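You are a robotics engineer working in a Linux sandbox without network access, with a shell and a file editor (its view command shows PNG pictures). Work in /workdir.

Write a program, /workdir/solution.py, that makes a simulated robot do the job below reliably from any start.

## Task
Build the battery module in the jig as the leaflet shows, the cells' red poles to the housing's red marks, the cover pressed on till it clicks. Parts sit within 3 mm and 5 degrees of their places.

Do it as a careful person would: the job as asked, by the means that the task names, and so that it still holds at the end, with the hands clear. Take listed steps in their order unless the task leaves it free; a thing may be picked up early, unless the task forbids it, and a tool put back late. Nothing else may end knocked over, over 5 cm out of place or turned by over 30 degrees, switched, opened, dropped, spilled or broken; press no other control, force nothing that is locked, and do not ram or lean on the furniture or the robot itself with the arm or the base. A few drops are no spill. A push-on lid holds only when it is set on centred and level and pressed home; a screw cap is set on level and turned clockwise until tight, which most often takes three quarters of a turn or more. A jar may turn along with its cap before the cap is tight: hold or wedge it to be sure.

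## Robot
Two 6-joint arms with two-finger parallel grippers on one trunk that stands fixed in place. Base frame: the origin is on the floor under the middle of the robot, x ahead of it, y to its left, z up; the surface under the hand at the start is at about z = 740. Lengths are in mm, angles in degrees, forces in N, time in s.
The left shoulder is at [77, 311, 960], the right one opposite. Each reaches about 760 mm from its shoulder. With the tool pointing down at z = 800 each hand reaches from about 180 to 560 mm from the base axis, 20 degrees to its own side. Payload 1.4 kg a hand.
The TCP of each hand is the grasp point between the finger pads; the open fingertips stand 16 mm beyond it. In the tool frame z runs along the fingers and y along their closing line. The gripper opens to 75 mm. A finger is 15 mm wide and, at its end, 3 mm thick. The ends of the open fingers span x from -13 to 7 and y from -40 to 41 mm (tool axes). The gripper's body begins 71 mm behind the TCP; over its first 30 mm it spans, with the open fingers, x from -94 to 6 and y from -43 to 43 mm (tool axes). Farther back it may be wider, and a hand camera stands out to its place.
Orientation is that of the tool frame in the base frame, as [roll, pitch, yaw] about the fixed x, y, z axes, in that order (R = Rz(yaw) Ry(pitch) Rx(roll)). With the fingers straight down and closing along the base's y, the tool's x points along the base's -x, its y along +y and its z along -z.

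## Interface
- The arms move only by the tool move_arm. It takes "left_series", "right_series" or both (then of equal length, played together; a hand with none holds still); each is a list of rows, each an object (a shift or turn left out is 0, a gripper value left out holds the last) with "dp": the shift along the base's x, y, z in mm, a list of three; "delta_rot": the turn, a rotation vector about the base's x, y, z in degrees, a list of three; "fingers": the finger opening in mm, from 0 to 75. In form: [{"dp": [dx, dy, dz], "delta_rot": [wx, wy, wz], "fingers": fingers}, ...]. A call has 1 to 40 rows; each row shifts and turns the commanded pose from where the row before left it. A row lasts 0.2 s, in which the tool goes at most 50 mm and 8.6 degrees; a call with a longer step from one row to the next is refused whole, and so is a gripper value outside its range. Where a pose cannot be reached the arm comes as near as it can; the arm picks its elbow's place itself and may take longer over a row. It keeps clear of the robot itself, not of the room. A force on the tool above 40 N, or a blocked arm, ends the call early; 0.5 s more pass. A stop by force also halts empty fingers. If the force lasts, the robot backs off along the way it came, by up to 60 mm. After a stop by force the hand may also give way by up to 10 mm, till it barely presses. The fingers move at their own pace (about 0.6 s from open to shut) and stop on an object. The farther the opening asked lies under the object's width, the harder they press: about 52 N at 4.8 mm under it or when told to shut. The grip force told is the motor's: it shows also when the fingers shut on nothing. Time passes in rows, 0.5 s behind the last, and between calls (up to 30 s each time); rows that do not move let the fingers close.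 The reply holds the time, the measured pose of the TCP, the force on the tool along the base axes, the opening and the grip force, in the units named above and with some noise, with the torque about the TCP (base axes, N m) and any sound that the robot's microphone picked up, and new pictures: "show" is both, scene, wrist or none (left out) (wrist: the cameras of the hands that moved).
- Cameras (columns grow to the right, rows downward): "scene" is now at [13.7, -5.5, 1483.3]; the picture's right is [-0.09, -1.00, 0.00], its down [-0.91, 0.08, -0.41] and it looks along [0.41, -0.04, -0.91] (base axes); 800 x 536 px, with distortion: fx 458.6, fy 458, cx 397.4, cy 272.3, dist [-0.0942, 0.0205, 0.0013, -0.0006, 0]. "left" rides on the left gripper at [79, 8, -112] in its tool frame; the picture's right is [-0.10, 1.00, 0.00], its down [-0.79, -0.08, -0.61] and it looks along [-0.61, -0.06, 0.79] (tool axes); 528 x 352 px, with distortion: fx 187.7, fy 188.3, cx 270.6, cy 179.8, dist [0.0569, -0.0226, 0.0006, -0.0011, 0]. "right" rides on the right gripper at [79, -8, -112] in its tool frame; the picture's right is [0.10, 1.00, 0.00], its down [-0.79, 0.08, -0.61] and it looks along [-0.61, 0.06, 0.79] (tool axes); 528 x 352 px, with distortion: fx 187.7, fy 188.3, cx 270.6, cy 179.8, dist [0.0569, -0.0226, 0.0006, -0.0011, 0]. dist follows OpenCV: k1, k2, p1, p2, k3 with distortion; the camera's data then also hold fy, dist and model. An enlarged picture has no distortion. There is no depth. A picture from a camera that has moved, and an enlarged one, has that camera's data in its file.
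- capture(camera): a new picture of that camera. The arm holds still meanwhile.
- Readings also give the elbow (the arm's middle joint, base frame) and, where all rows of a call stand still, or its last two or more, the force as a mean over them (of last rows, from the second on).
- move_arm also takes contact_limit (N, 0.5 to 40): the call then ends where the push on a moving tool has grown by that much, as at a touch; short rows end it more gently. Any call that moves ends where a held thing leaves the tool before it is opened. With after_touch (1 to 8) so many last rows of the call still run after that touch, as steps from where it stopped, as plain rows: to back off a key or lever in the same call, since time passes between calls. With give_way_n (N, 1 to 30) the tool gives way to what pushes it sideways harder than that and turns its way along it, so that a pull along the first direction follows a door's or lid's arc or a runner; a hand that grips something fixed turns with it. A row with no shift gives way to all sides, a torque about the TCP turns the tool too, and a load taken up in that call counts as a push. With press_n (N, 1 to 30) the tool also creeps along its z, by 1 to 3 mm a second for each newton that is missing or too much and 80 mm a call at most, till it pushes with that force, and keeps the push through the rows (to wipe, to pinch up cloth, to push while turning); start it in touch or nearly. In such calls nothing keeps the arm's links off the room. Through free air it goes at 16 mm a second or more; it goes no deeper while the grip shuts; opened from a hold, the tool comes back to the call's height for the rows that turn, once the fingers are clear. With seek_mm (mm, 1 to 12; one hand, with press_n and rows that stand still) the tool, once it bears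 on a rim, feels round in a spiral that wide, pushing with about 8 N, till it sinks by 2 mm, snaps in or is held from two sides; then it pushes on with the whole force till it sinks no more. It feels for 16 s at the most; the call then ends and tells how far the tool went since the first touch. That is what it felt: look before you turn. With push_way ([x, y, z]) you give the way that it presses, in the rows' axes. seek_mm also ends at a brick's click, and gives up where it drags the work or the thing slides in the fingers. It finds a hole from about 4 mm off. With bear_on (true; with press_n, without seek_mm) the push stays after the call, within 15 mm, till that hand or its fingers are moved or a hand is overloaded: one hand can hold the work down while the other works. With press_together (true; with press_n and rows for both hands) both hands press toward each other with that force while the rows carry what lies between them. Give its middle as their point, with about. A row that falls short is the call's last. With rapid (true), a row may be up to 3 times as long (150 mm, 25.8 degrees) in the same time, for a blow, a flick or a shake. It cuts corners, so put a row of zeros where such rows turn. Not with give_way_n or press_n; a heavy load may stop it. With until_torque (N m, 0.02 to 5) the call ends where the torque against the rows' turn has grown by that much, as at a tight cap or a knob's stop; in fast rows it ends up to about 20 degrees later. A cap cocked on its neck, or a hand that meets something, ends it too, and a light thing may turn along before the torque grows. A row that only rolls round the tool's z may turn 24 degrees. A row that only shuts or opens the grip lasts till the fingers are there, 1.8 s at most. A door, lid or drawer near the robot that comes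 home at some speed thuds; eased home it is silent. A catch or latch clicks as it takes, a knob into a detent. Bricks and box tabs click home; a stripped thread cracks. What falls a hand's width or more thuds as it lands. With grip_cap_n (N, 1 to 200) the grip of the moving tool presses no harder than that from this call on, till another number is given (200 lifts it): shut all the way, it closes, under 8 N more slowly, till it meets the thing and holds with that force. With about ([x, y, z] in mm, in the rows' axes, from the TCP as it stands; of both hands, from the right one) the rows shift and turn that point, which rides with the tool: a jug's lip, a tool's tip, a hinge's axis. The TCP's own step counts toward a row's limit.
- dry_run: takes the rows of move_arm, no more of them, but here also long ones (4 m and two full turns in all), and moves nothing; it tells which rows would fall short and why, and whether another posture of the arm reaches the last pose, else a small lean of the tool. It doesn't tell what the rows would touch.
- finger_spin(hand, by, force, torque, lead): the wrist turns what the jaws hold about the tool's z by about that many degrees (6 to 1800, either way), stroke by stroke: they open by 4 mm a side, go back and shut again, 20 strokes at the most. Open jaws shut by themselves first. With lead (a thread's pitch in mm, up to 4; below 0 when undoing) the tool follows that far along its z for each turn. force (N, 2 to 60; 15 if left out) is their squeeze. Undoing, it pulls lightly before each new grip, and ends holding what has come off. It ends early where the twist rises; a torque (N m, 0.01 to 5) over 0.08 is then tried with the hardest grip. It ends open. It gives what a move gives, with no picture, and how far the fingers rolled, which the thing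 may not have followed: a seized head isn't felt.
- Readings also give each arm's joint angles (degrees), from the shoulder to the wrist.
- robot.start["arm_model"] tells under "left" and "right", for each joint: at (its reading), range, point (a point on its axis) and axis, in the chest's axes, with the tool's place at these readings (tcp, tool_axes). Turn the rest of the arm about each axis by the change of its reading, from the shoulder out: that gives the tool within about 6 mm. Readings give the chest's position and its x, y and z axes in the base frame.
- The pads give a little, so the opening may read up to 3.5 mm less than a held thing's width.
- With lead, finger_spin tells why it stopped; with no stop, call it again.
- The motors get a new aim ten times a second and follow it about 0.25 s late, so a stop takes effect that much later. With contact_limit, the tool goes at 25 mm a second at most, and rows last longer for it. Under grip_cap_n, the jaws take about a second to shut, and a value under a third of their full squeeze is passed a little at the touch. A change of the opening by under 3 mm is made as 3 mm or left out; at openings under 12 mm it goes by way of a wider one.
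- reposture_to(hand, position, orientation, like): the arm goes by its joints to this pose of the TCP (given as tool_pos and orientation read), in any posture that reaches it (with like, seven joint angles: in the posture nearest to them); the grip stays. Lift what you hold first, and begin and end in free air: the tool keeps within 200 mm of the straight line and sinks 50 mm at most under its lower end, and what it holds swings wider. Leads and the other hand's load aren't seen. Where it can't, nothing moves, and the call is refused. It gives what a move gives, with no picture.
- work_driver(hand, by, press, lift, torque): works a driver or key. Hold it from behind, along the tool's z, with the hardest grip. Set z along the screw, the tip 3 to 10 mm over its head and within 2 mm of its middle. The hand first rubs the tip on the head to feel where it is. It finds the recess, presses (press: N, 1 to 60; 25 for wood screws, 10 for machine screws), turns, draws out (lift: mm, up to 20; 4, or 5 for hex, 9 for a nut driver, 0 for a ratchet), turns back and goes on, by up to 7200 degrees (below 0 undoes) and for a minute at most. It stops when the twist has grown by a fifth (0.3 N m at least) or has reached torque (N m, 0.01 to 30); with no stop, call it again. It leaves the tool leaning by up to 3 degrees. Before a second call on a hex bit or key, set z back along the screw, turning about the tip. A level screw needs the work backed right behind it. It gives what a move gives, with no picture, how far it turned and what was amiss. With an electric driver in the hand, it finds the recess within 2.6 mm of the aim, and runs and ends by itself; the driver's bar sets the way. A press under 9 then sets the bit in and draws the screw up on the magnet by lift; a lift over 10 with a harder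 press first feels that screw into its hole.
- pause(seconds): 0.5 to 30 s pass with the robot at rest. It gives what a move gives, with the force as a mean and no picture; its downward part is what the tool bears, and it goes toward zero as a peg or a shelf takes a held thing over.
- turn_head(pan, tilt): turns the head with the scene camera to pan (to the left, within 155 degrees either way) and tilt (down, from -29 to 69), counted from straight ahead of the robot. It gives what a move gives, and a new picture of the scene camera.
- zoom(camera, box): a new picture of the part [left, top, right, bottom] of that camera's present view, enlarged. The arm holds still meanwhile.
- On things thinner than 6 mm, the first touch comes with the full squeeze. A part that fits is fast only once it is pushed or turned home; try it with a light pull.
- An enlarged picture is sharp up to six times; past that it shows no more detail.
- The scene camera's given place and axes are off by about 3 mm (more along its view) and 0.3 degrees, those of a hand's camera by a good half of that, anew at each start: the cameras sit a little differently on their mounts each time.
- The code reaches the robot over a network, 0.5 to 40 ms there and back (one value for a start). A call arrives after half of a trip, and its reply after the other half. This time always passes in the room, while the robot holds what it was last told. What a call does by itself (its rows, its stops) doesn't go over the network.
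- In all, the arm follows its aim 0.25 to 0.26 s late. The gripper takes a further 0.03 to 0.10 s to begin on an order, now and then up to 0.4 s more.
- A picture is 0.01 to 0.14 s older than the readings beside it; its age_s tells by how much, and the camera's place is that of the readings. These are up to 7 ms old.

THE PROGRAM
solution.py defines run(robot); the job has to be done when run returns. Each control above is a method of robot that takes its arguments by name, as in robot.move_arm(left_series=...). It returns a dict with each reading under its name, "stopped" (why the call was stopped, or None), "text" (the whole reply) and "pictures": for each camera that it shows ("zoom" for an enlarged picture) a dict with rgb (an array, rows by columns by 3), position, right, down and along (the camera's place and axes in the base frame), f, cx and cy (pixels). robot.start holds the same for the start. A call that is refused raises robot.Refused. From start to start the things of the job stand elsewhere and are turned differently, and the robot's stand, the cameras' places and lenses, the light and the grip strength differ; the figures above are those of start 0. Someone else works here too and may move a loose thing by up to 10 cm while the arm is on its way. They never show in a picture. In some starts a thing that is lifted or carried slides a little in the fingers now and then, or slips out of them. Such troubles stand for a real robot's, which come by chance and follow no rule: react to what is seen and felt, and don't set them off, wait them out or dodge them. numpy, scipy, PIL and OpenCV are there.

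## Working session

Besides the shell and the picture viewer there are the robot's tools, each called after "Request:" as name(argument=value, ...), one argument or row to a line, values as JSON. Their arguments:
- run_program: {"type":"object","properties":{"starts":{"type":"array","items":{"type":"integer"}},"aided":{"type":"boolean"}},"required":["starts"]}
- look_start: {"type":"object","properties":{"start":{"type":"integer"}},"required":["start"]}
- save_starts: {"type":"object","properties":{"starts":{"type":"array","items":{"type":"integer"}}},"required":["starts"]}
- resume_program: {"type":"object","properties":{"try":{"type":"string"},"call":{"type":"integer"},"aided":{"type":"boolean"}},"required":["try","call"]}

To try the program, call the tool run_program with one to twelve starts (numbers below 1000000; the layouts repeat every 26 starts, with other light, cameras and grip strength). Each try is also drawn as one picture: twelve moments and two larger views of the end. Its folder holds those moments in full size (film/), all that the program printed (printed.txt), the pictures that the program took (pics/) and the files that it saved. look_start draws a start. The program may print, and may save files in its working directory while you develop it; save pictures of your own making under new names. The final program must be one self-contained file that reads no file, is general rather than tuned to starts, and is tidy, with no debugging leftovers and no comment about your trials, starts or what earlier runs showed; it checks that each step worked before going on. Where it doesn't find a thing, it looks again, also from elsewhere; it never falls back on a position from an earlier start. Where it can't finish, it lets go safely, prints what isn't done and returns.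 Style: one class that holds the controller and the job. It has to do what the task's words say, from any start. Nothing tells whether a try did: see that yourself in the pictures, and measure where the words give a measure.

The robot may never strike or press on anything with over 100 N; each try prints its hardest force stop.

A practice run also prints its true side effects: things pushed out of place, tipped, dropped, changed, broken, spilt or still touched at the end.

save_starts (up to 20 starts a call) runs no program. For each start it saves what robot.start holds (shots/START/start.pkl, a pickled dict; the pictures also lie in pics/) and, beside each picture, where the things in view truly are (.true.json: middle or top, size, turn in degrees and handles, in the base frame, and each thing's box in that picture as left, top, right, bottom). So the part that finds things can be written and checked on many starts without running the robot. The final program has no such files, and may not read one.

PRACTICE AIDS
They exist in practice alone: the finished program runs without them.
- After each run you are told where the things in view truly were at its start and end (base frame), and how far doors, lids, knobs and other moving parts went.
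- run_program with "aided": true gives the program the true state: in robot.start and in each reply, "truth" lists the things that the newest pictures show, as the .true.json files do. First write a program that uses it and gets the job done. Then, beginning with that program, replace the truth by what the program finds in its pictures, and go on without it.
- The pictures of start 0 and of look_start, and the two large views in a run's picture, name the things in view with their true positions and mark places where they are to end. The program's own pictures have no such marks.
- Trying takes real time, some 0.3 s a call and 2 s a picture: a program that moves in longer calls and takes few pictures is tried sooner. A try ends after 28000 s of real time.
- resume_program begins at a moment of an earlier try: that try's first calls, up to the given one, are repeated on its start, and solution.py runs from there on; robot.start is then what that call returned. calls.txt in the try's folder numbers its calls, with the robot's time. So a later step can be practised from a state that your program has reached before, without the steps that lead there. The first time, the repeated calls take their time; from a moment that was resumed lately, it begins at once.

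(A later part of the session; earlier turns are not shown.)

```bash
cd /workdir && cat src/a_*.py src/b_*.py
```

```text
"""Builds the four-cell battery module in its jig.

The arms' readings are too coarse for these fits, so every grasp and every insertion is steered by
pictures: solid models of the parts are fitted to the edges that the cameras show.
Lengths are in mm and angles in degrees; a pose is a 4 x 4 matrix.
"""
import re
from itertools import product
from types import SimpleNamespace as Record

import cv2
import numpy as np
from scipy.spatial import ConvexHull
from scipy.spatial.transform import Rotation

BENCH_Z = 740.0
UP = np.array([0.0, 0.0, 1.0])


# ---------------------------------------------------------------------------------------- poses

def unit(v):
    return v / np.maximum(np.linalg.norm(v, axis=-1, keepdims=True), 1e-9)


def pose_of(shift=(0, 0, 0), turn=(0, 0, 0)):
    pose = np.eye(4)
    pose[:3, :3] = Rotation.from_rotvec(np.array(turn, float), degrees=True).as_matrix()
    pose[:3, 3] = shift
    return pose


def at(x=0.0, y=0.0, z=0.0, yaw=0.0):
    return pose_of((x, y, z), (0, 0, yaw))


def inverse(pose):
    return np.linalg.inv(pose)


def apply(pose, points):
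    return np.asarray(points, float) @ pose[:3, :3].T + pose[:3, 3]


def turn_of(pose):
    return Rotation.from_matrix(pose[:3, :3]).as_rotvec(degrees=True)


def twist_of(pose):
    return np.r_[pose[:3, 3], turn_of(pose)]


def yaw_of(pose):
    return np.degrees(np.arctan2(-pose[0, 1], pose[1, 1]))


def upright(pose):
    return pose[2, 2] > 0.9


def wrap(angle, period=360.0):
    return (angle + period / 2) % period - period / 2


def difference(goal, pose):
    """The shift and the turn, along the base's axes, that take pose to goal."""
    return np.r_[goal[:3, 3] - pose[:3, 3], turn_of(goal @ inverse(pose))]


def moved(pose, step):
    out = pose_of(turn=step[3:]) @ pose
    out[:3, 3] = pose[:3, 3] + step[:3]
    return out


def tool_pose(position, yaw=0.0, tilt=0.0):
    """Fingers down, tilted about their closing line so that they point away from the hand's camera."""
    return at(*position, yaw) @ pose_of(turn=(0, 180 - tilt, 0))


# --------------------------------------------------------------------------------- solid models

def solid(points, colour, holes=()):
    """A convex solid, with upright round holes (x, y, radius). Without a colour it only hides things."""
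    points = np.array(points, float)
    hull = ConvexHull(points)
    normals = hull.equations[:, :3]
    edges, sides = [], []
    for i, (corners, others) in enumerate(zip(hull.simplices, hull.neighbors)):
        for k, j in enumerate(others):
            if i < j and normals[i] @ normals[j] < 0.9999:
                edges.append(np.delete(corners, k))
                sides.append((normals[i], normals[j]))
    top, bottom = points[:, 2].max(), points[:, 2].min()
    for (x, y, radius), (z, sign) in product(holes, ((top, 1), (bottom, -1))):
        rim = ring(x, y, radius, z, 40)
        for k, corner in enumerate(rim):
            edges.append((len(points) + k, len(points) + (k + 1) % len(rim)))
            sides.append((sign * UP, unit((x, y, z) - corner)))
        points = np.vstack([points, rim])
    return Record(points=points, edges=np.array(edges), sides=np.array(sides), holes=holes,
                  planes=np.unique(hull.equations.round(5), axis=0),
                  colour=np.array(colour if colour else [np.nan] * 3, float))


def ring(x, y, radius, z, corners=20):
    angle = np.arange(corners) * 2 * np.pi / corners
    return np.c_[x + radius * np.cos(angle), y + radius * np.sin(angle), np.full(corners, z)]


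def post(x, y, profile, colour):
    """An upright round solid; the profile lists (radius, z)."""
    return solid(np.vstack([ring(x, y, radius, z) for radius, z in profile]), colour)


def block(xs, ys, zs, colour, bevel=0.0, holes=()):
    """A box between the given limits; a single number stands for minus and plus that much."""
    limits = np.array([sorted(v) if np.ndim(v) else (-v, v) for v in (xs, ys, zs)], float)
    corners = np.array(list(product(*limits)))
    if bevel:
        inward = np.sign(limits.mean(1) - corners) * bevel
        corners = np.vstack([corners + inward * (1 - axis) for axis in np.eye(3)])
    return solid(corners, colour, holes)


def around(middle, half):
    return middle - half, middle + half


def model_of(solids):
    first = np.cumsum([0] + [len(s.points) for s in solids])
    return Record(solids=solids, first=first[:-1], points=np.vstack([s.points for s in solids]),
                  edges=np.vstack([s.edges + n for s, n in zip(solids, first)]),
                  sides=np.vstack([s.sides for s in solids]))


def body_of(name, model=None, pose=None, parent=None):
    """A model, or a bare frame, whose pose is counted from its parent's."""
    return Record(identity=object(), name=name, model=model, pose=np.eye(4) if pose is None else pose, parent=parent)


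def world(body):
    return np.eye(4) if body is None else world(body.parent) @ body.pose


def attach(body, parent):
    """Lets a body ride on another from now on, or on none, without moving it."""
    body.pose, body.parent = inverse(world(parent)) @ world(body), parent


def rides_on(body, carrier):
    return body is not None and (body is carrier or rides_on(body.parent, carrier))


# ------------------------------------------------------------------------- the things of the job
# A part's origin lies in the middle of its underside, a plate's in the middle of its top face.
# x runs from the module's front (the side with the marks) to its back, y along the row of cells.

MAT, METAL, DARK, BLACK = (58, 130, 92), (165, 165, 168), (58, 60, 64), (36, 36, 36)
RED, YELLOW, WHITE, BLUE = (185, 38, 38), (205, 190, 20), (205, 205, 195), (32, 92, 175)
GREY, ORANGE, COPPER, GREEN = (172, 176, 180), (225, 108, 28), (130, 62, 28), (25, 100, 55)
GOLD, BEIGE, SLATE, STEEL = (180, 145, 65), (200, 195, 160), (82, 86, 90), (190, 190, 192)
PITCH, POLE_X, PIN_Y, RACK_PITCH = 27.0, 17.0, 36.0, 45.0
CELL_YS = PITCH * np.array([1.5, 0.5, -0.5, -1.5])
SIGNS = (-1, 1)


def plate(half_x, half_y, colour):
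    solids = [block(half_x, half_y, (-8, 0), colour, 1.6)]
    for i, j in product(SIGNS, SIGNS):
        x, y = i * (half_x - 8), j * (half_y - 8)
        solids += [post(x, y, [(3.5, 0), (3.5, 0.7), (2.7, 1.5)], (150, 150, 148)),
                   post(x, y, [(1.7, 1.5), (1.7, 1.6)], BLACK)]
    return solids


def jig_solids():
    solids = plate(58, 88, METAL) + [block((-54.7, -44), 34.85, (0, 0.1), YELLOW)]
    for i, j in product(SIGNS, SIGNS):
        solids += [block((i * 18.6, i * 40.3), (j * 59.1, j * 66.4), (0, 11.8), DARK, 1),
                   block((i * 33, i * 40.3), (j * 45, j * 59.1), (0, 11.8), DARK, 1)]
    return solids


def housing_solids():
    solids = [block(28, 52, (0, 4), (22, 22, 24))]
    end_wall = ((58, 0), (58, 100.3), (55, 101.5), (52, 100.3), (52, 0))
    side_wall = ((32, 0), (32, 43.6), (28.8, 43.6), (27.7, 42.4), (27.7, 0))
    for s in SIGNS:
        solids += [solid([(x, s * y, z) for x in (-27.4, 27.4) for y, z in end_wall], DARK),
                   solid([(s * x, y, z) for y in (-58, 58) for x, z in side_wall], DARK)]
    solids += [block(28, around(k * PITCH, 1.4), (4, 15.5), BLACK) for k in (-1, 0, 1)]
    solids += [block((-32.2, -32), around(y, 5.1), around(31.2, 1.15), (255, 255, 255)) for y in CELL_YS]
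    for y in CELL_YS[::2]:
        solids += [block((-32.1, -32), around(y, 8.1), around(31.2, 8.1), (225, 50, 50)),
                   block((-32.2, -32), around(y, 1.15), around(31.2, 5.1), (255, 255, 255))]
    return solids


def rack_solids():
    return plate(40, 70, METAL) + [block(22, around(k * RACK_PITCH + s * 5.25, 3), (0, 14.2), BLACK, 1.3)
                                   for k in (-1, 0, 1) for s in SIGNS]


def separator_solids(y=0.0):
    return [block(26.8, around(y, 1.8), (0, 57.8), BEIGE)]


def tray_solids():
    return plate(52, 115, SLATE) + [block(around(22.2, 5.5), around(48.75, 38.5), (0, 7), None)]


def cell_solids():
    solids = [block(27.1, 11, (0, 71.6), BLUE, 0.55), block(26, 10.1, (70, 71.65), METAL),
              post(0, 0, [(4, 71), (4, 71.8)], (120, 120, 115))]
    for x, colour in ((-POLE_X, RED), (POLE_X, BLACK)):
        solids += [block(around(x, 6), 6, (70, 74.4), colour, 0.6),
                   post(x, 0, [(3.5, 73.4), (3.5, 83.6), (2.2, 85)], STEEL)]
    return solids


def frame_solids():
    webs = np.r_[51, (CELL_YS[:, None] + (6.9, -6.9)).ravel(), -51].reshape(-1, 2)
    solids = [block(10.1, 51, (0, 2.9), WHITE)] + [block(23.9, ys, (0, 2.9), WHITE) for ys in webs]
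    for s in SIGNS:
        solids += [block((s * 23.9, s * 28), 51, (0, 2.9), WHITE), block((s * 25.1, s * 28), 51, (2.1, 12), WHITE, 0.8),
                   post(0, s * PIN_Y, [(2, 2.9), (2, 8.9), (0.3, 10.6)], WHITE)]
    return solids


def board_solids():
    solids = [block(7.7, 42, (0, 1.2), GREEN, holes=[(0, s * PIN_Y, 2.7) for s in SIGNS]),
              block(6.5, (5, 27), (1.2, 13.3), (225, 225, 225), 0.9), block(4, (7, 25), (13.3, 13.4), BLACK),
              block(4.5, (-12.5, -3.5), (1.2, 2.4), BLACK)]
    return solids + [block(around(s * 4, 1.4), around(-17 - 3.6 * k, 0.9), (1.2, 2), GOLD if k % 2 else BLACK)
                     for s in SIGNS for k in range(4)]


def bar_solids():
    return [block(6.7, 20.4, (0, 2.7), COPPER, holes=[(0, s * PITCH / 2, 4.3) for s in SIGNS]),
            block(6.8, 5.5, (2.9, 18), ORANGE, 2)]


def pillar_solids(colour):
    return [post(0, 0, [(6.8, 0), (6.8, 31.5), (5, 33.3)], colour), post(0, 0, [(4, 33.3), (4, 33.6)], GOLD),
            post(0, 0, [(2, 33.3), (2, 33.7)], BLACK)]


def cover_solids():
    holes = [(-POLE_X, y, 9.1) for y in CELL_YS[[0, 3]]]
    solids = [block(32, 61.5, (58, 61), GREY, holes=holes), block(around(4.1, 10), 23, (61, 74), GREY, 1.9),
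              block((-32.1, -32), (-10.1, 46), (11.75, 47.8), (225, 232, 225)),
              solid([(x, y, z) for x in (-32.2, -32) for y, z in ((-46.7, 18.3), (-21.6, 18.3), (-34.2, 41.4))], BLACK)]
    for s, hole, colour in zip((1, -1), holes, (RED, BLACK)):
        solids += [block((s * 29, s * 32), 61.5, (0, 58), GREY), block(29, (s * 58.5, s * 61.5), (47.7, 58), GREY),
                   solid(np.vstack([ring(*hole[:2], 12.6, z) for z in (61, 61.1)]), colour, [hole])]
    return solids + [block(around(4.1 + 3.5 * k, 0.9), 18, (74, 74.1), BLACK) for k in (-1.5, -0.5, 0.5, 1.5)]


def finger_solids(side):
    """A finger in the tool's frame, from sections: z, least and greatest x, inner and outer y."""
    sections = [(14.6, -6, 6.1, 0, 2.4), (-15.6, -28, 9.2, -0.1, 5.6), (-30, -34.7, 8.6, -0.4, 11.7),
                (-52, -59.3, 8, 1.9, 22.3), (-75, -94, 8, 1.9, 25)]
    return [solid([(x, side * y, z) for z, *limits in sections[k:k + 2] for x in limits[:2] for y in limits[2:]],
                  (45, 45, 45) if k < 3 else None) for k in range(4)]


def palm_solids():
    """The gripper's body, the wrist, the camera's bracket and the camera."""
    return [block((-94, 6), 45, (-101, -71), None), post(-44, 0, [(38, -200), (38, -101)], None),
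            block((-10, 75), 15, (-140, -118), None), block((72, 108), 24, (-142, -108), None)]


MODELS = {name: model_of(solids) for name, solids in {
    "jig": jig_solids(), "housing": housing_solids(), "full jig": jig_solids() + housing_solids(),
    "rack": rack_solids(), "tray": tray_solids(), "cell": cell_solids(),
    "full rack": sum((separator_solids(k * RACK_PITCH) for k in (-1, 0, 1)), rack_solids()),
    "separator": separator_solids(), "frame": frame_solids(), "board": board_solids(),
    "bar": bar_solids(), "red pillar": pillar_solids(RED), "black pillar": pillar_solids(BLACK),
    "cover": cover_solids(), "finger +": finger_solids(1), "finger -": finger_solids(-1), "palm": palm_solids(),
    "link": [block(42, 42, (-40, 300), None)],
}.items()}
```

```bash
cd /workdir && cat src/c_*.py
```

```text
# ------------------------------------------------------------------ fitting models to pictures

def view_of(picture, camera, distance):
    """An enlarged (undistorted) picture of things at some distance, with the body that stands for its camera."""
    rgb = cv2.GaussianBlur(picture["rgb"].astype(np.float32), (0, 0), 0.8)
    mat = widened(~widened(~colour_mask(rgb, "green"), 3), 25) | (camera.name == "scene")
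    return Record(rgb=rgb, mat=mat, camera=camera, f=picture["f"], scale=picture["f"] / distance,
                  centre=np.array([picture["cx"], picture["cy"]]) - 0.5, size=np.array(rgb.shape[1::-1]), slopes={})


def camera_pose(picture):
    pose = np.eye(4)
    axes = np.array([picture["right"], picture["down"], picture["along"]], float).T
    pose[:3, :3] = Rotation.from_matrix(axes).as_matrix()
    pose[:3, 3] = picture["position"]
    return pose


def to_camera(view, body):
    return inverse(world(view.camera)) @ world(body)


def project(view, points):
    return view.f * points[..., :2] / np.maximum(points[..., 2:], 1.0) + view.centre


def rays_through(view, pixels):
    return np.c_[(pixels - view.centre) / view.f, np.ones(len(pixels))]


def hit_solid(part, origin, rays):
    """Where rays enter a solid (inf where they miss it), and the surface's normal there."""
    slope = rays @ part.planes[:, :3].T + 1e-12
    crossing = -(part.planes[:, :3] @ origin + part.planes[:, 3]) / slope
    entries = np.where(slope < 0, crossing, -np.inf)
    enter, leave = entries.max(1), np.where(slope > 0, crossing, np.inf).min(1)
    normal = part.planes[entries.argmax(1), :3]
    for x, y, radius in part.holes:
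        start, flat = origin[:2] - (x, y), rays[:, :2]
        a, b = (flat ** 2).sum(1) + 1e-12, flat @ start
        root = np.sqrt(np.maximum(b * b - a * (start @ start - radius ** 2), 0))
        inside = np.abs(enter * a + b) < root
        enter = np.where(inside, (root - b) / a, enter)
        normal[inside] = -UP
    return np.where((enter < leave) & (enter > 0), enter, np.inf), normal


def render(view, scene, pixels):
    """The depth and the colour that the models give at these pixels; nan where it isn't known."""
    rays = rays_through(view, pixels)
    camera = world(view.camera)
    depth = np.full(len(rays), np.inf)
    on_mat = (unit(rays) @ camera[2, :3] < -0.2) & view.mat.T[tuple(np.clip(pixels, 0, view.size - 1).astype(int).T)]
    colour = np.where(on_mat[:, None], MAT, np.nan)
    u, v = pixels.T.copy()
    for body in scene:
        pose = to_camera(view, body)
        corners = project(view, apply(pose, body.model.points))
        low = np.minimum.reduceat(corners, body.model.first)
        high = np.maximum.reduceat(corners, body.model.first)
        origin, upward = inverse(pose)[:3, 3], world(body)[2, :3]
        for k in np.flatnonzero((high > 0).all(1) & (low < view.size).all(1)):
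            near = np.flatnonzero((u > low[k, 0]) & (u < high[k, 0]) & (v > low[k, 1]) & (v < high[k, 1]))
            if len(near):
                part = body.model.solids[k]
                distance, normal = hit_solid(part, origin, rays[near] @ pose[:3, :3])
                front = distance < depth[near]
                depth[near[front]] = distance[front]
                colour[near[front]] = np.outer(np.maximum(0.68 + 0.32 * normal[front] @ upward, 0.55), part.colour)
    return depth, colour


def edge_points(view, body, spacing):
    """Points spaced along those edges of a body that are outlines or clear creases in this view."""
    model, pose = body.model, to_camera(view, body)
    ends = model.points[model.edges]
    facing = np.einsum("nij,nj->ni", model.sides, inverse(pose)[:3, 3] - ends[:, 0]) > 0
    sharp = (model.sides[:, 0] * model.sides[:, 1]).sum(1) < 0.35
    pixels = project(view, apply(pose, ends))
    shown = (pixels.max(1) > 0).all(1) & (pixels.min(1) < view.size).all(1)
    chosen = np.flatnonzero(shown & ((facing.sum(1) == 1) | (facing.all(1) & sharp)))
    length = np.minimum(np.linalg.norm(pixels[chosen, 1] - pixels[chosen, 0], axis=1), 1500)
    reach = np.r_[0, np.cumsum(np.minimum(length, np.sqrt(60 * length)))]
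    marks = np.arange(spacing / 2, reach[-1], spacing)
    index = np.searchsorted(reach, marks) - 1
    share = 0.06 + 0.88 * (marks - reach[index]) / (reach[index + 1] - reach[index])
    edge = chosen[index]
    along = ends[edge, 1] - ends[edge, 0]
    return ends[edge, 0] + share[:, None] * along, unit(along), edge


def sample_edges(view, bodies, scene, spacing=5.0):
    """The edge points of these bodies that ought to show, each with the colour step expected across it."""
    found = [edge_points(view, body, spacing) for body in bodies]
    local, along, edge = (np.concatenate(column) for column in zip(*found))
    owner = np.repeat(np.arange(len(bodies)), [len(f[0]) for f in found])
    points = place_samples(view, bodies, owner, local)
    pixel = project(view, points)
    tangent = unit(project(view, place_samples(view, bodies, owner, local + 0.1 * along)) - pixel)
    normal = tangent[:, ::-1] * (1, -1)
    keep = np.flatnonzero((pixel > 4).all(1) & (pixel < view.size - 5).all(1) & (points[:, 2] > 20))
    probes = pixel[keep, None] + np.array([-2.0, -0.2, 0.2, 2.0])[:, None] * normal[keep, None]
    depth, colour = render(view, scene, probes.reshape(-1, 2))
    depth, colour = depth.reshape(-1, 4), colour.reshape(-1, 4, 3)
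    own, wide = colour[:, 2] - colour[:, 1], colour[:, 3] - colour[:, 0]
    contrast = np.linalg.norm(wide, axis=1)
    good = ((depth[:, 1:3].max(1) > points[keep, 2] - 0.4) & (contrast > 14)
            & (np.linalg.norm(own - wide, axis=1) < 0.45 * contrast))
    keep = keep[good]
    _, group, count = np.unique(owner[keep] * 100000 + edge[keep], return_inverse=True, return_counts=True)
    noise = np.hypot(0.35, 0.1 * view.f / points[keep, 2])
    return Record(view=view, bodies=bodies, owner=owner[keep], local=local[keep], edge=edge[keep], pixel=pixel[keep],
                  normal=normal[keep], step=wide[good], noise=noise,
                  weight=np.minimum(1, 4 / count[group]) * np.minimum(1, contrast[good] / 60))


def place_samples(view, bodies, owner, local):
    poses = np.array([to_camera(view, body) for body in bodies])[owner]
    return np.einsum("nij,nj->ni", poses[:, :3, :3], local) + poses[:, :3, 3]


def match_edges(samples, reach):
    """Looks across each edge point for the three likeliest colour steps; sets their offsets in pixels."""
    samples.offsets = np.full((len(samples.pixel), 3), np.inf)
    if not len(samples.pixel):
        return
    steps = np.arange(-int(reach) - 2, int(reach) + 3)
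    line = samples.pixel[:, None] + steps[:, None] * samples.normal[:, None]
    aside = samples.normal[:, None, ::-1] * (1, -1)
    profile = np.mean([cv2.remap(samples.view.rgb, (line + k * aside).astype(np.float32), None, cv2.INTER_LINEAR,
                                 borderMode=cv2.BORDER_REPLICATE) for k in (-1.2, 0, 1.2)], axis=0)
    slope = (profile[:, 2:] - profile[:, :-2]) / 2
    rise = np.einsum("nkc,nc->nk", slope, unit(samples.step))
    before, here, after = rise[:, :-2], rise[:, 1:-1], rise[:, 2:]
    least = np.maximum(1.5, 0.04 * np.linalg.norm(samples.step, axis=1))[:, None]
    peak = (here > before) & (here >= after) & (here > least) & (here > 0.7 * np.linalg.norm(slope[:, 1:-1], axis=2))
    strength = np.where(peak, here, 0)
    peak &= strength > 0.45 * strength.max(1, keepdims=True)
    offset = steps[2:-2] + 0.5 * (after - before) / np.maximum(2 * here - before - after, 1e-6)
    samples.offsets = np.take_along_axis(np.where(peak, offset, np.inf), np.argsort(-strength, axis=1)[:, :3], 1)


def colour_slopes(view, scale, margin):
    """The directions in which the colour changes, in the picture made smaller by scale, with a blank margin."""
    if (scale, margin) not in view.slopes:
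        small = cv2.resize(view.rgb, None, fx=1 / scale, fy=1 / scale, interpolation=cv2.INTER_AREA)
        small = cv2.GaussianBlur(small, (0, 0), 0.7)
        slope = np.concatenate([np.gradient(small, axis=1), np.gradient(small, axis=0)], axis=2)
        slope /= np.sqrt((slope ** 2).sum(2, keepdims=True) + 64)
        view.slopes[scale, margin] = np.pad(slope, ((margin, margin), (margin, margin), (0, 0)))
    return view.slopes[scale, margin]


def best_shift(samples, reach, turns=(0,)):
    """Slides and turns all edge points over the picture; gives the best score and where they then lie."""
    if len(samples.pixel) < 10:
        return 0.0, samples.pixel
    extent = np.ptp(samples.pixel, axis=0).max()
    scale = max(1, round(min(reach / 12, extent / 45)))
    span = int(reach / scale) + 1
    margin = span + 30
    slope = colour_slopes(samples.view, scale, margin)
    some = slice(None, None, len(samples.pixel) // 300 + 1)
    weight = np.minimum(1, np.linalg.norm(samples.step[some], axis=1) / 60)
    middle, best = samples.pixel.mean(0), (0.0, samples.pixel)
    for turn in turns:
        spin = at(yaw=turn)[:2, :2].T
        pixel = (samples.pixel - middle) @ spin + middle
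        wanted = (samples.normal[some] @ spin)[:, :, None] * unit(samples.step[some])[:, None]
        corner = np.round((pixel[some] + 0.5) / scale - 0.5).astype(int) + margin - span
        corner = np.clip(corner, 0, np.array(slope.shape[1::-1]) - 2 * span - 1)
        score = np.zeros((2 * span + 1, 2 * span + 1), np.float32)
        for (u, v), want, share in zip(corner, wanted.reshape(-1, 6).astype(np.float32), weight / weight.sum()):
            score += share * np.maximum(slope[v:v + 2 * span + 1, u:u + 2 * span + 1] @ want, 0) ** 3
        if score.max() > best[0]:
            v, u = np.unravel_index(score.argmax(), score.shape)
            best = (float(score.max()), pixel + (np.array([u, v]) - span) * scale)
    return best


def misfit(samples):
    """Each edge point in the camera's frame, and how far off the nearest matched step lies, in pixels."""
    points = place_samples(samples.view, samples.bodies, samples.owner, samples.local)
    gaps = samples.offsets - ((project(samples.view, points) - samples.pixel) * samples.normal).sum(1)[:, None]
    return points, np.clip(gaps[np.arange(len(gaps)), np.abs(gaps).argmin(1)], -1e4, 1e4)


def sensitivity(samples, points, bodies):
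    """How the edge points move across their edges when each body is shifted or turned in its own frame."""
    view = samples.view
    pull = np.c_[samples.normal, -(samples.normal * points[:, :2]).sum(1) / points[:, 2]] * view.f / points[:, 2:]
    columns = []
    for body in bodies:
        sign = np.array([int(rides_on(b, body)) - int(rides_on(view.camera, body)) for b in samples.bodies])
        pose = to_camera(view, body)
        way = pull @ pose[:3, :3] * sign[samples.owner, None]
        columns += [way, np.radians(np.cross(apply(inverse(pose), points), way))]
    return np.hstack(columns)


def loose(body, shift, turn, mean=None):
    """Marks a body's pose as unknown: it lies about this far from mean (1 value, or 3 along the parent's axes)."""
    spread = np.r_[np.broadcast_to(shift, 3), np.broadcast_to(turn, 3)]
    scaled = np.kron(np.eye(2), body.pose[:3, :3]) / spread[:, None]
    return Record(body=body, mean=body.pose.copy() if mean is None else mean, firmness=scaled.T @ scaled)


def adjust(sample_sets, unknowns, slacks):
    """Robust Gauss-Newton steps on the unknown poses; a slack is the misfit in pixels still taken in."""
    for slack in slacks:
        matrix, vector = np.zeros((6 * len(unknowns),) * 2), np.zeros(6 * len(unknowns))
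        for k, unknown in enumerate(unknowns):
            own = slice(6 * k, 6 * k + 6)
            matrix[own, own] = unknown.firmness
            vector[own] = unknown.firmness @ twist_of(inverse(unknown.body.pose) @ unknown.mean)
        for samples in sample_sets:
            points, gap = misfit(samples)
            rows = sensitivity(samples, points, [u.body for u in unknowns])
            noise = np.hypot(samples.noise, slack / 3)
            weight = samples.weight * np.maximum(0, 1 - (gap / (3.5 * noise)) ** 2) ** 2 / noise ** 2
            matrix += rows.T @ (rows * weight[:, None])
            vector += rows.T @ (gap * weight)
        covariance = np.linalg.inv(matrix)
        for k, (unknown, step) in enumerate(zip(unknowns, (covariance @ vector).reshape(-1, 6))):
            unknown.body.pose = unknown.body.pose @ pose_of(step[:3], step[3:])
            unknown.covariance = covariance[6 * k:6 * k + 6, 6 * k:6 * k + 6]


def snap(view, bodies, scene, unknowns, reach, turns=(0,)):
    """Coarse fit: moves the unknown poses so that the bodies lie where they match the picture best."""
    samples = sample_edges(view, bodies, scene)
    score, pixel = best_shift(samples, reach, turns)
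    samples.offsets = ((pixel - samples.pixel) * samples.normal).sum(1)[:, None]
    samples.weight = samples.weight * (reach / 3) ** 2
    adjust([samples], unknowns, [3 * reach] * 3)
    return score


def refine(views, bodies, scene, unknowns, reaches=(12, 6, 3)):
    """Fine fit. Notes on each body, for each view, how many of its edge points ought to show and how many did."""
    for reach in reaches:
        sample_sets = [sample_edges(view, bodies, scene) for view in views]
        for samples in sample_sets:
            match_edges(samples, reach)
        adjust(sample_sets, unknowns, reach * np.array([1.2, 0.8, 0.5, 0.35]))
    counts = []
    for samples in sample_sets:
        clear = np.linalg.norm(samples.step, axis=1) > 45
        found = np.abs(misfit(samples)[1]) < 4 * samples.noise
        counts.append([np.bincount(samples.owner[chosen], minlength=len(bodies)) for chosen in (clear, clear & found)])
    for body, count in zip(bodies, np.transpose(counts)):
        body.shown, body.found = count
    return sample_sets


def support(bodies, view=slice(None)):
    """The share of the bodies' edge points that the last fine fit found; a handful of points count for little."""
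    return sum(body.found[view].sum() for body in bodies) / (4 + sum(body.shown[view].sum() for body in bodies))


def absent(bodies, least):
    """Whether a view of the last fine fit ought to show these bodies well, and shows less than this share."""
    return any(shown > 40 and support(bodies, k) < least for k, shown in enumerate(sum(body.shown for body in bodies)))


def refit(views, bodies, scene, unknowns, judged, options, reach):
    """A fine fit. Where the judged bodies then match poorly, the last unknown is searched for within reach mm
    of each of these other poses. A farther pose has to match clearly better."""
    start, sought = [unknown.body.pose for unknown in unknowns], unknowns[-1]

    def begin_at(poses, mean):
        for unknown, pose in zip(unknowns, poses):
            unknown.body.pose = pose
        sought.mean = mean

    def outcome(score):
        return score, [unknown.body.pose for unknown in unknowns], sought.mean

    refine(views, bodies, scene, unknowns, (12, 6, 4))
    outcomes, guesses = [outcome(support(judged))], []
    if outcomes[0][0] < 0.75 and sum(body.shown[0] for body in judged) > 20:
        for option in options:
            begin_at(start[:-1] + [option], option)
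            guesses.append(outcome(snap(views[0], judged, scene, [sought], reach * views[0].scale, (-4, 0, 4))))
    for _, poses, mean in sorted(guesses, key=lambda guess: -guess[0])[:3]:
        begin_at(poses, mean)
        refine(views, bodies, scene, unknowns, (20, 12, 6, 4) if reach > 10 else (12, 6, 4))
        far = np.linalg.norm(difference(sought.body.pose, start[-1])) / reach
        outcomes.append(outcome(support(judged) - min(0.2, 0.06 + 0.06 * far)))
        if support(judged) > 0.75:
            break
    begin_at(*max(outcomes, key=lambda option: option[0])[1:])
    refine(views, bodies, scene, unknowns, (3,))


# ------------------------------------------------------------------ finding things on the bench

def colour_mask(rgb, name):
    """Where a picture, scaled so that the mat is as bright as its model, has this kind of colour."""
    r, g, b = np.moveaxis(rgb, -1, 0)
    neutral = (r > 0.72 * g - 4) & (r < 1.35 * g + 4) & (b > 0.6 * g) & (b < 1.35 * g + 4)
    return {"blue": (b > 1.5 * r + 10) & (b > 1.15 * g),
            "green": (g > 1.3 * r + 10) & (g > 1.1 * b),
            "red": (r > 1.5 * g + 10) & (r > 1.5 * b),
            "yellow": (r > 0.75 * g) & (g > 0.7 * r) & (g > 1.8 * b + 20),
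            "pale": neutral & (g > 110),
            "slate": neutral & (g > 50) & (g < 115),
            "black": neutral & (g < 55)}[name]


def widened(mask, width):
    return cv2.dilate(mask.astype(np.uint8), np.ones((int(width) | 1,) * 2, np.uint8)) > 0


def seeds(view, scene, colour, width):
    """Pixels amid patches of a colour, about width mm wide, that the known bodies don't account for."""
    rgb, size = view.rgb[::2, ::2], width * view.scale
    green = ~widened(~colour_mask(rgb, "green"), 3)
    if not green.any():
        return []
    mat = cv2.fillConvexPoly(np.zeros(green.shape, np.uint8), cv2.convexHull(np.argwhere(green)[:, ::-1]), 1)
    mask = colour_mask(rgb * MAT[1] / np.median(rgb[green][:, 1]), colour) & ~widened(mat == 0, 5)
    if colour in ("pale", "slate", "black"):
        mask &= ~widened(~widened(green, 62 * view.scale), 62 * view.scale)
    depth, expected = render(view, scene, 2.0 * np.c_[columns, rows])
    known, hidden = np.zeros_like(mask), np.zeros_like(mask)
    known[rows, columns] = colour_mask(expected, colour)
    hidden[rows, columns] = np.isfinite(depth) & np.isnan(expected[:, 0])
    mask &= ~widened(known, 3) & ~widened(hidden, 21)
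    density = cv2.GaussianBlur(mask.astype(np.float32), (0, 0), size / 6)
    found = []
    while density.max() > 0.2 and len(found) < 16:
        row, column = np.unravel_index(density.argmax(), density.shape)
        found.append((2.0 * column, 2.0 * row))
        cv2.circle(density, (int(column), int(row)), int(0.4 * size) + 2, 0, -1)
    return found


def middle_of(body):
    points = body.model.points
    return apply(world(body), (points.min(0) + points.max(0)) / 2)


def corners_of(body):
    return apply(world(body), body.model.points)


def floor_under(point, fixtures):
    """The height of the bench, or of the low fixture, under a point."""
    top, height = BENCH_Z + 18, BENCH_Z
    for body in fixtures:
        origin = apply(inverse(body.pose), (*point[:2], top))
        height = max(height, *(top - hit_solid(part, origin, -UP[None])[0][0] for part in body.model.solids))
    return height


def set_down(body, eye, height):
    """Slides a body along the line of sight from eye till it rests at this height."""
    sight = middle_of(body) - eye
    body.pose = at(*sight * (height - corners_of(body)[:, 2].min()) / sight[2]) @ body.pose


def settle(body, eye, fixtures):
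    """Slides a body along the line of sight from eye onto the first surface that would bear it."""
    for height in BENCH_Z + np.array([15, 8, 0]):
        set_down(body, eye, height)
        if floor_under(middle_of(body), fixtures) > height - 2:
            return


def point_at(view, pixel, height):
    """Where the line of sight through a pixel comes down to this height."""
    camera = world(view.camera)
    ray = camera[:3, :3] @ rays_through(view, np.array([pixel]))[0]
    return camera[:3, 3] + ray * (height - camera[2, 3]) / min(ray[2], -0.1)


def fit_near(view, name, spot, turns, scene, fixtures):
    """The best fit of a thing that covers a spot in the picture, starting from each of the given orientations."""
    camera = world(view.camera)
    eye, reach = camera[:3, 3], view.scale * (8 + 0.3 * np.ptp(MODELS[name].points, axis=0).max())
    tries = []
    for turn in turns:
        body = body_of(name, MODELS[name], turn)
        body.pose = at(*spot - middle_of(body)) @ body.pose
        set_down(body, eye, BENCH_Z + 16 * bool(fixtures))
        tries.append((best_shift(sample_edges(view, [body], scene + [body]), reach)[0], body))
    best = [body for _, body in sorted(tries, key=lambda t: -t[0])[:4 + len(turns) // 24]]
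    for body in best:
        snap(view, [body], scene + [body], [loose(body, (50, 50, 0.1), (0.1, 0.1, 5))], reach, (-5, 0, 5))
        for reaches in ((16, 9), (6, 3)):
            settle(body, eye, fixtures)
            refine([view], [body], scene + [body], [resting(body, 9, 15)], reaches)
        pixels = project(view, apply(inverse(camera), corners_of(body)))
        in_view = ((pixels > 0) & (pixels < view.size)).all(1).mean()
        body.score = in_view * support([body]) * best_shift(sample_edges(view, [body], scene + [body]), 1)[0]
    return max(best, key=lambda body: body.score)


def resting(body, shift, turn, height=0.1):
    """Marks as unknown the pose of a thing that rests on something. One that has fallen over may lie askew."""
    lean = turn * (0.03 if upright(body.pose) else 0.4)
    return loose(body, (shift, shift, height), (lean, lean, turn))
```

```bash
cd /workdir && cat src/d_*.py src/e_*.py
```

```text
# ---------------------------------------------------------------------------- the arms' geometry

SHOULDER = np.array([60.0, -300.0, 960.0])  # of the right arm; the left arm is its mirror image
SHOULDER_OUT, UPPER_ARM, FOREARM, WRIST = 20.0, 264.0, 252.24, 74.0
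WRIST_TO_TOOL = np.array([44.2, 0.0, 166.2])
FINGER_TIP = 15.0


def mirrored(side, pose):
    flip = np.diag([1.0, -1.0, 1.0, 1.0])
    return pose if side == "right" else flip @ pose @ flip


def joints_of(side, pose):
    """The joint angles that put the tool at a pose; the elbow's is zero when the arm is stretched."""
    pose = mirrored(side, pose)
    x, z = pose[:3, 0], pose[:3, 2]
    wrist = apply(pose, -WRIST_TO_TOOL) - SHOULDER
    out = unit(wrist * (1, 1, 0))
    pitch = np.arctan2(z @ out, z[2]) % (2 * np.pi)
    far, high = wrist @ out - SHOULDER_OUT - WRIST * np.sin(pitch), wrist[2] - WRIST * np.cos(pitch)
    elbow = np.arccos(np.clip((far ** 2 + high ** 2 - UPPER_ARM ** 2 - FOREARM ** 2) / (2 * UPPER_ARM * FOREARM), -1, 1))
    shoulder = np.arctan2(far, high) - np.arctan2(FOREARM * np.sin(elbow), UPPER_ARM + FOREARM * np.cos(elbow))
    unrolled = out * np.cos(pitch) - UP * np.sin(pitch)
    return np.degrees([np.arctan2(out[1], out[0]), shoulder, elbow, pitch - shoulder - elbow,
                       np.arcsin(z @ np.cross(UP, out)), np.arctan2(np.cross(unrolled, x) @ z, unrolled @ x)])


def links_at(side, joints):
    """The poses of the upper arm, the forearm, the wrist and the tool."""
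    swing, shoulder, elbow, bend, aside, roll = joints
    end, links = at(*SHOULDER, swing) @ at(x=SHOULDER_OUT), []
    for angle, length in ((shoulder, UPPER_ARM), (elbow, FOREARM), (bend, WRIST)):
        links.append(end @ pose_of(turn=(0, angle, 0)))
        end = links[-1] @ at(z=length)
    links.append(end @ pose_of(turn=(-aside, 0, 0)) @ at(yaw=roll) @ at(*WRIST_TO_TOOL))
    return [mirrored(side, link) for link in links]


def tool_at(side, joints):
    return links_at(side, joints)[-1]


def joint_margin(joints):
    """How far the joints are from the ends of the ranges in which the arm moves well."""
    low, high = np.array([-70, -60, 16, -71, -80, -113]), np.array([85, 100, 145, 99, 80, 113])
    return min((joints - low).min(), (high - joints).min())


def likeness(a, b, width):
    return np.exp(-0.5 * ((a[..., None, :] - b) ** 2).sum(-1) / width ** 2)


def joint_errors(arm, joints):
    """How far the true joint angles lie from these readings, going by what the pictures have shown so far."""
    if not arm.sightings:
        return np.zeros(6)
    postures, errors = (np.array(column) for column in zip(*arm.sightings))
    basis = likeness(np.array([joints, postures[-1]]), postures, 120)
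    smooth, latest = basis @ arm.weights
    return smooth + likeness(joints, postures[-1:], 30) * (errors[-1] - latest)


def note_sighting(arm):
    """Records where the tool was seen to be at the present readings."""
    joints = joints_of(arm.side, arm.read)
    others = [s for s in arm.sightings if np.linalg.norm(s[0] - joints) > 6]
    arm.sightings = others + [(joints, joints_of(arm.side, arm.tool.pose) - joints)]
    postures, errors = (np.array(column) for column in zip(*arm.sightings))
    arm.weights = np.linalg.solve(likeness(postures, postures, 120) + 0.02 * np.eye(len(postures)), errors)


def true_pose(arm):
    joints = joints_of(arm.side, arm.read)
    return tool_at(arm.side, joints + joint_errors(arm, joints))


def joints_for(arm, pose):
    """The joint readings at which the tool truly has this pose."""
    true = joints_of(arm.side, pose)
    joints = true
    for _ in range(3):
        joints = true - joint_errors(arm, joints)
    return joints


def reach_margin(arm, pose, ease=0):
    """The joints' margin at a pose; ease asks for that much more bend in the elbow, which makes for steadier steps."""
    return min(joint_margin(joints_for(arm, pose) - (0, 0, ease, 0, 0, 0)), joints_of(arm.side, pose)[2] - 14 - ease)


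def leaned(side, pose, angle):
    """The tool turned about its fingertips so that it points farther away from the shoulder."""
    out = unit((pose[:3, 3] - mirrored(side, at(*SHOULDER))[:3, 3]) * (1, 1, 0))
    return moved(pose @ at(z=FINGER_TIP), np.r_[0, 0, 0, angle * np.cross(out, UP)]) @ at(z=-FINGER_TIP)


def within_reach(arm, pose, ease=0):
    """The pose, leaned as little as the arm needs to reach it."""
    best = (-np.inf, pose)
    for angle in sorted(range(-30, 62, 2), key=abs):
        option = leaned(arm.side, pose, angle)
        margin = reach_margin(arm, option, ease)
        if margin >= 0:
            return option
        if margin > best[0]:
            best = (margin, option)
    return best[1]


def line(start, end, pace):
    """Evenly spaced poses from start, which is left out, to end, at most pace mm or 7 degrees apart."""
    step = difference(end, start)
    count = int(max(np.linalg.norm(step[:3]) / pace, np.linalg.norm(step[3:]) / 7)) + 1
    return [moved(start, step * (k + 1) / count) for k in range(count)]


def raised(pose, height):
    return at(z=height) @ pose


def surface_points(name, spacing=5.0):
    """Points along all edges of a model."""
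    ends = MODELS[name].points[MODELS[name].edges]
    return np.vstack([np.linspace(a, b, int(np.linalg.norm(b - a) / spacing) + 2) for a, b in ends])


FINGER_POINTS, PALM_POINTS = surface_points("finger +"), surface_points("palm", 15.0)


def finger_points(opening):
    finger = FINGER_POINTS + (0, opening / 2, 0)
    return np.vstack([finger, finger * (1, -1, 1)])


def clearance(points, bodies, enough=15.0):
    """About how far these points keep from the bodies, up to enough."""
    gap = enough
    for body in bodies:
        local, corners = apply(inverse(world(body)), points), body.model.points
        local = local[((local > corners.min(0) - gap) & (local < corners.max(0) + gap)).all(1)]
        if len(local):
            gap = min(gap, *((local @ part.planes[:, :3].T + part.planes[:, 3]).max(1).min()
                             for part in body.model.solids))
    return gap
# ------------------------------------------------------------------------------ the leaflet's steps

def grip_of(side, tips, yaw, tilt, width):
    """A way to hold a part: the hand, the tool's pose in the part's frame, and the width between the fingers."""
    return Record(side=side, pose=tool_pose(tips, yaw, tilt) @ at(z=-FINGER_TIP), width=width)


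SIDES = ("left", "right")


def kind_of(count, colour, patch, period=360, spare=16, pinches=()):
    """A kind of thing: how many there are, the colour and the width of the patch by which it is spotted,
    the turn after which it looks the same, and how much wider the fingers open round it.
    A pinch is the yaw, the width and the fingertips' place of the grips that shift it or stand it up again."""
    grips = [grip_of(side, tips, yaw + flip, tilt, width) for yaw, width, tips in pinches
             for side, flip, tilt in product(SIDES, (0, 180), range(-180, 180, 15))]
    rests = [at(yaw=yaw) @ pose_of(turn=(0, angle, 0)) @ at(yaw=-yaw) for yaw, _, _ in pinches for angle in (90, -90)]
    return Record(count=count, colour=colour, patch=patch, period=period, spare=spare, grips=grips, rests=rests)


KINDS = {
    "full jig": kind_of(1, "yellow", 25),
    "cell": kind_of(4, "blue", 40, spare=20, pinches=[(0, 22, (0, 0, 44)), (90, 54, (0, 0, 44))]),
    "tray": kind_of(1, "slate", 180, 180),
    "full rack": kind_of(1, "pale", 100, 180),
    "cover": kind_of(1, "pale", 80, spare=22, pinches=[(0, 46, (4, 0, 68))]),
    "frame": kind_of(1, "pale", 60, 180, spare=14, pinches=[(90, 56, (0, 0, 6))]),
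    "bar": kind_of(3, "red", 20, 180, pinches=[(0, 11, (0, 0, 10)), (0, 41, (0, 0, 4))]),
    "red pillar": kind_of(1, "red", 18, 15, pinches=[(0, 13.6, (0, 0, 18))]),
    "black pillar": kind_of(1, "black", 18, 15, pinches=[(0, 13.6, (0, 0, 18))]),
    "board": kind_of(1, "pale", 18, pinches=[(0, 22, (0, 16, 8))]),
    "separator": kind_of(3, "pale", 40, 180, pinches=[(90, 53.6, (0, 0, 36))]),
}


def step_of(label, name, place, grips, gate, on=(), entry=((0, 0, 25),), release=10, slack=1.0, drop=0, leeway=0):
    """A part's place in the jig's frame, and how it gets there. The close fit begins gate mm above the place.
    It fits onto the parts of the steps named in on. Entry lists way points, counted from the gate.
    The fingers let go by opening release mm wider than the part, and slack is how well it must be lined up."""
    return Record(label=label, name=name, place=place, grips=grips, gate=gate, on=on, entry=entry,
                  release=release, slack=slack, drop=drop, leeway=leeway)


def cell_step(number, grip_y, tilt):
    y, turn = CELL_YS[number - 1], 0 if number % 2 else 180
    aside = {1: -7, 2: -5, 3: 0, 4: 7}[number]
    grip = grip_of("right", apply(at(yaw=turn), (0, grip_y, 57)), 90 + turn, tilt, 54)
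    return step_of(f"cell {number}", "cell", at(0, y, 4, turn), [grip], 40,
                   entry=((-75, aside, 14), (-62, aside, 14), (-35, aside, 14), (0, 0.6 * aside, 14)))


def cells(*numbers):
    return [f"cell {number}" for number in numbers]


STEPS = [cell_step(1, 1.5, 36), cell_step(4, 5, 10), cell_step(2, 2.5, 26), cell_step(3, 2, 20)]
STEPS += [step_of(f"separator {k}", "separator", at(0, (2 - k) * PITCH, 16), [grip_of("left", (0, 0, 45), 0, 42, 3.6)],
                  60, cells(k, k + 1), release=5, slack=0.9, drop=22) for k in (1, 2, 3)]
STEPS += [step_of("frame", "frame", at(z=76), [grip_of("right", (-26.5, 0, 5), 90, 15, 3)], 26, cells(1, 2, 3, 4)),
          step_of("board", "board", at(z=79), [grip_of("right", (2, 16, 6.5), 0, 32, 22)], 8, ["frame"], ((0, 0, 35),))]
STEPS += [step_of(f"bar {k}", "bar", at(x, (2 - k) * PITCH, 79), [grip_of("right", (2, 0, 9), 0, 30, 11)],
                  10, cells(k, k + 1), ((0, 0, 35),), release=3) for k, x in ((1, POLE_X), (3, POLE_X), (2, -POLE_X))]
STEPS += [step_of(name, name, at(-POLE_X, CELL_YS[k - 1], 79), [grip_of("right", (0, 2, 18), 90, tilt, 13.6)],
                  10, cells(k), ((0, 0, 35),)) for name, k, tilt in (("red pillar", 1, 36), ("black pillar", 4, 10))]
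STEPS += [step_of("cover", "cover", at(z=44), [grip_of("right", (7, 0, 67), 0, tilt, 46) for tilt in range(35, 71, 5)],
                  68, leeway=6)]
```

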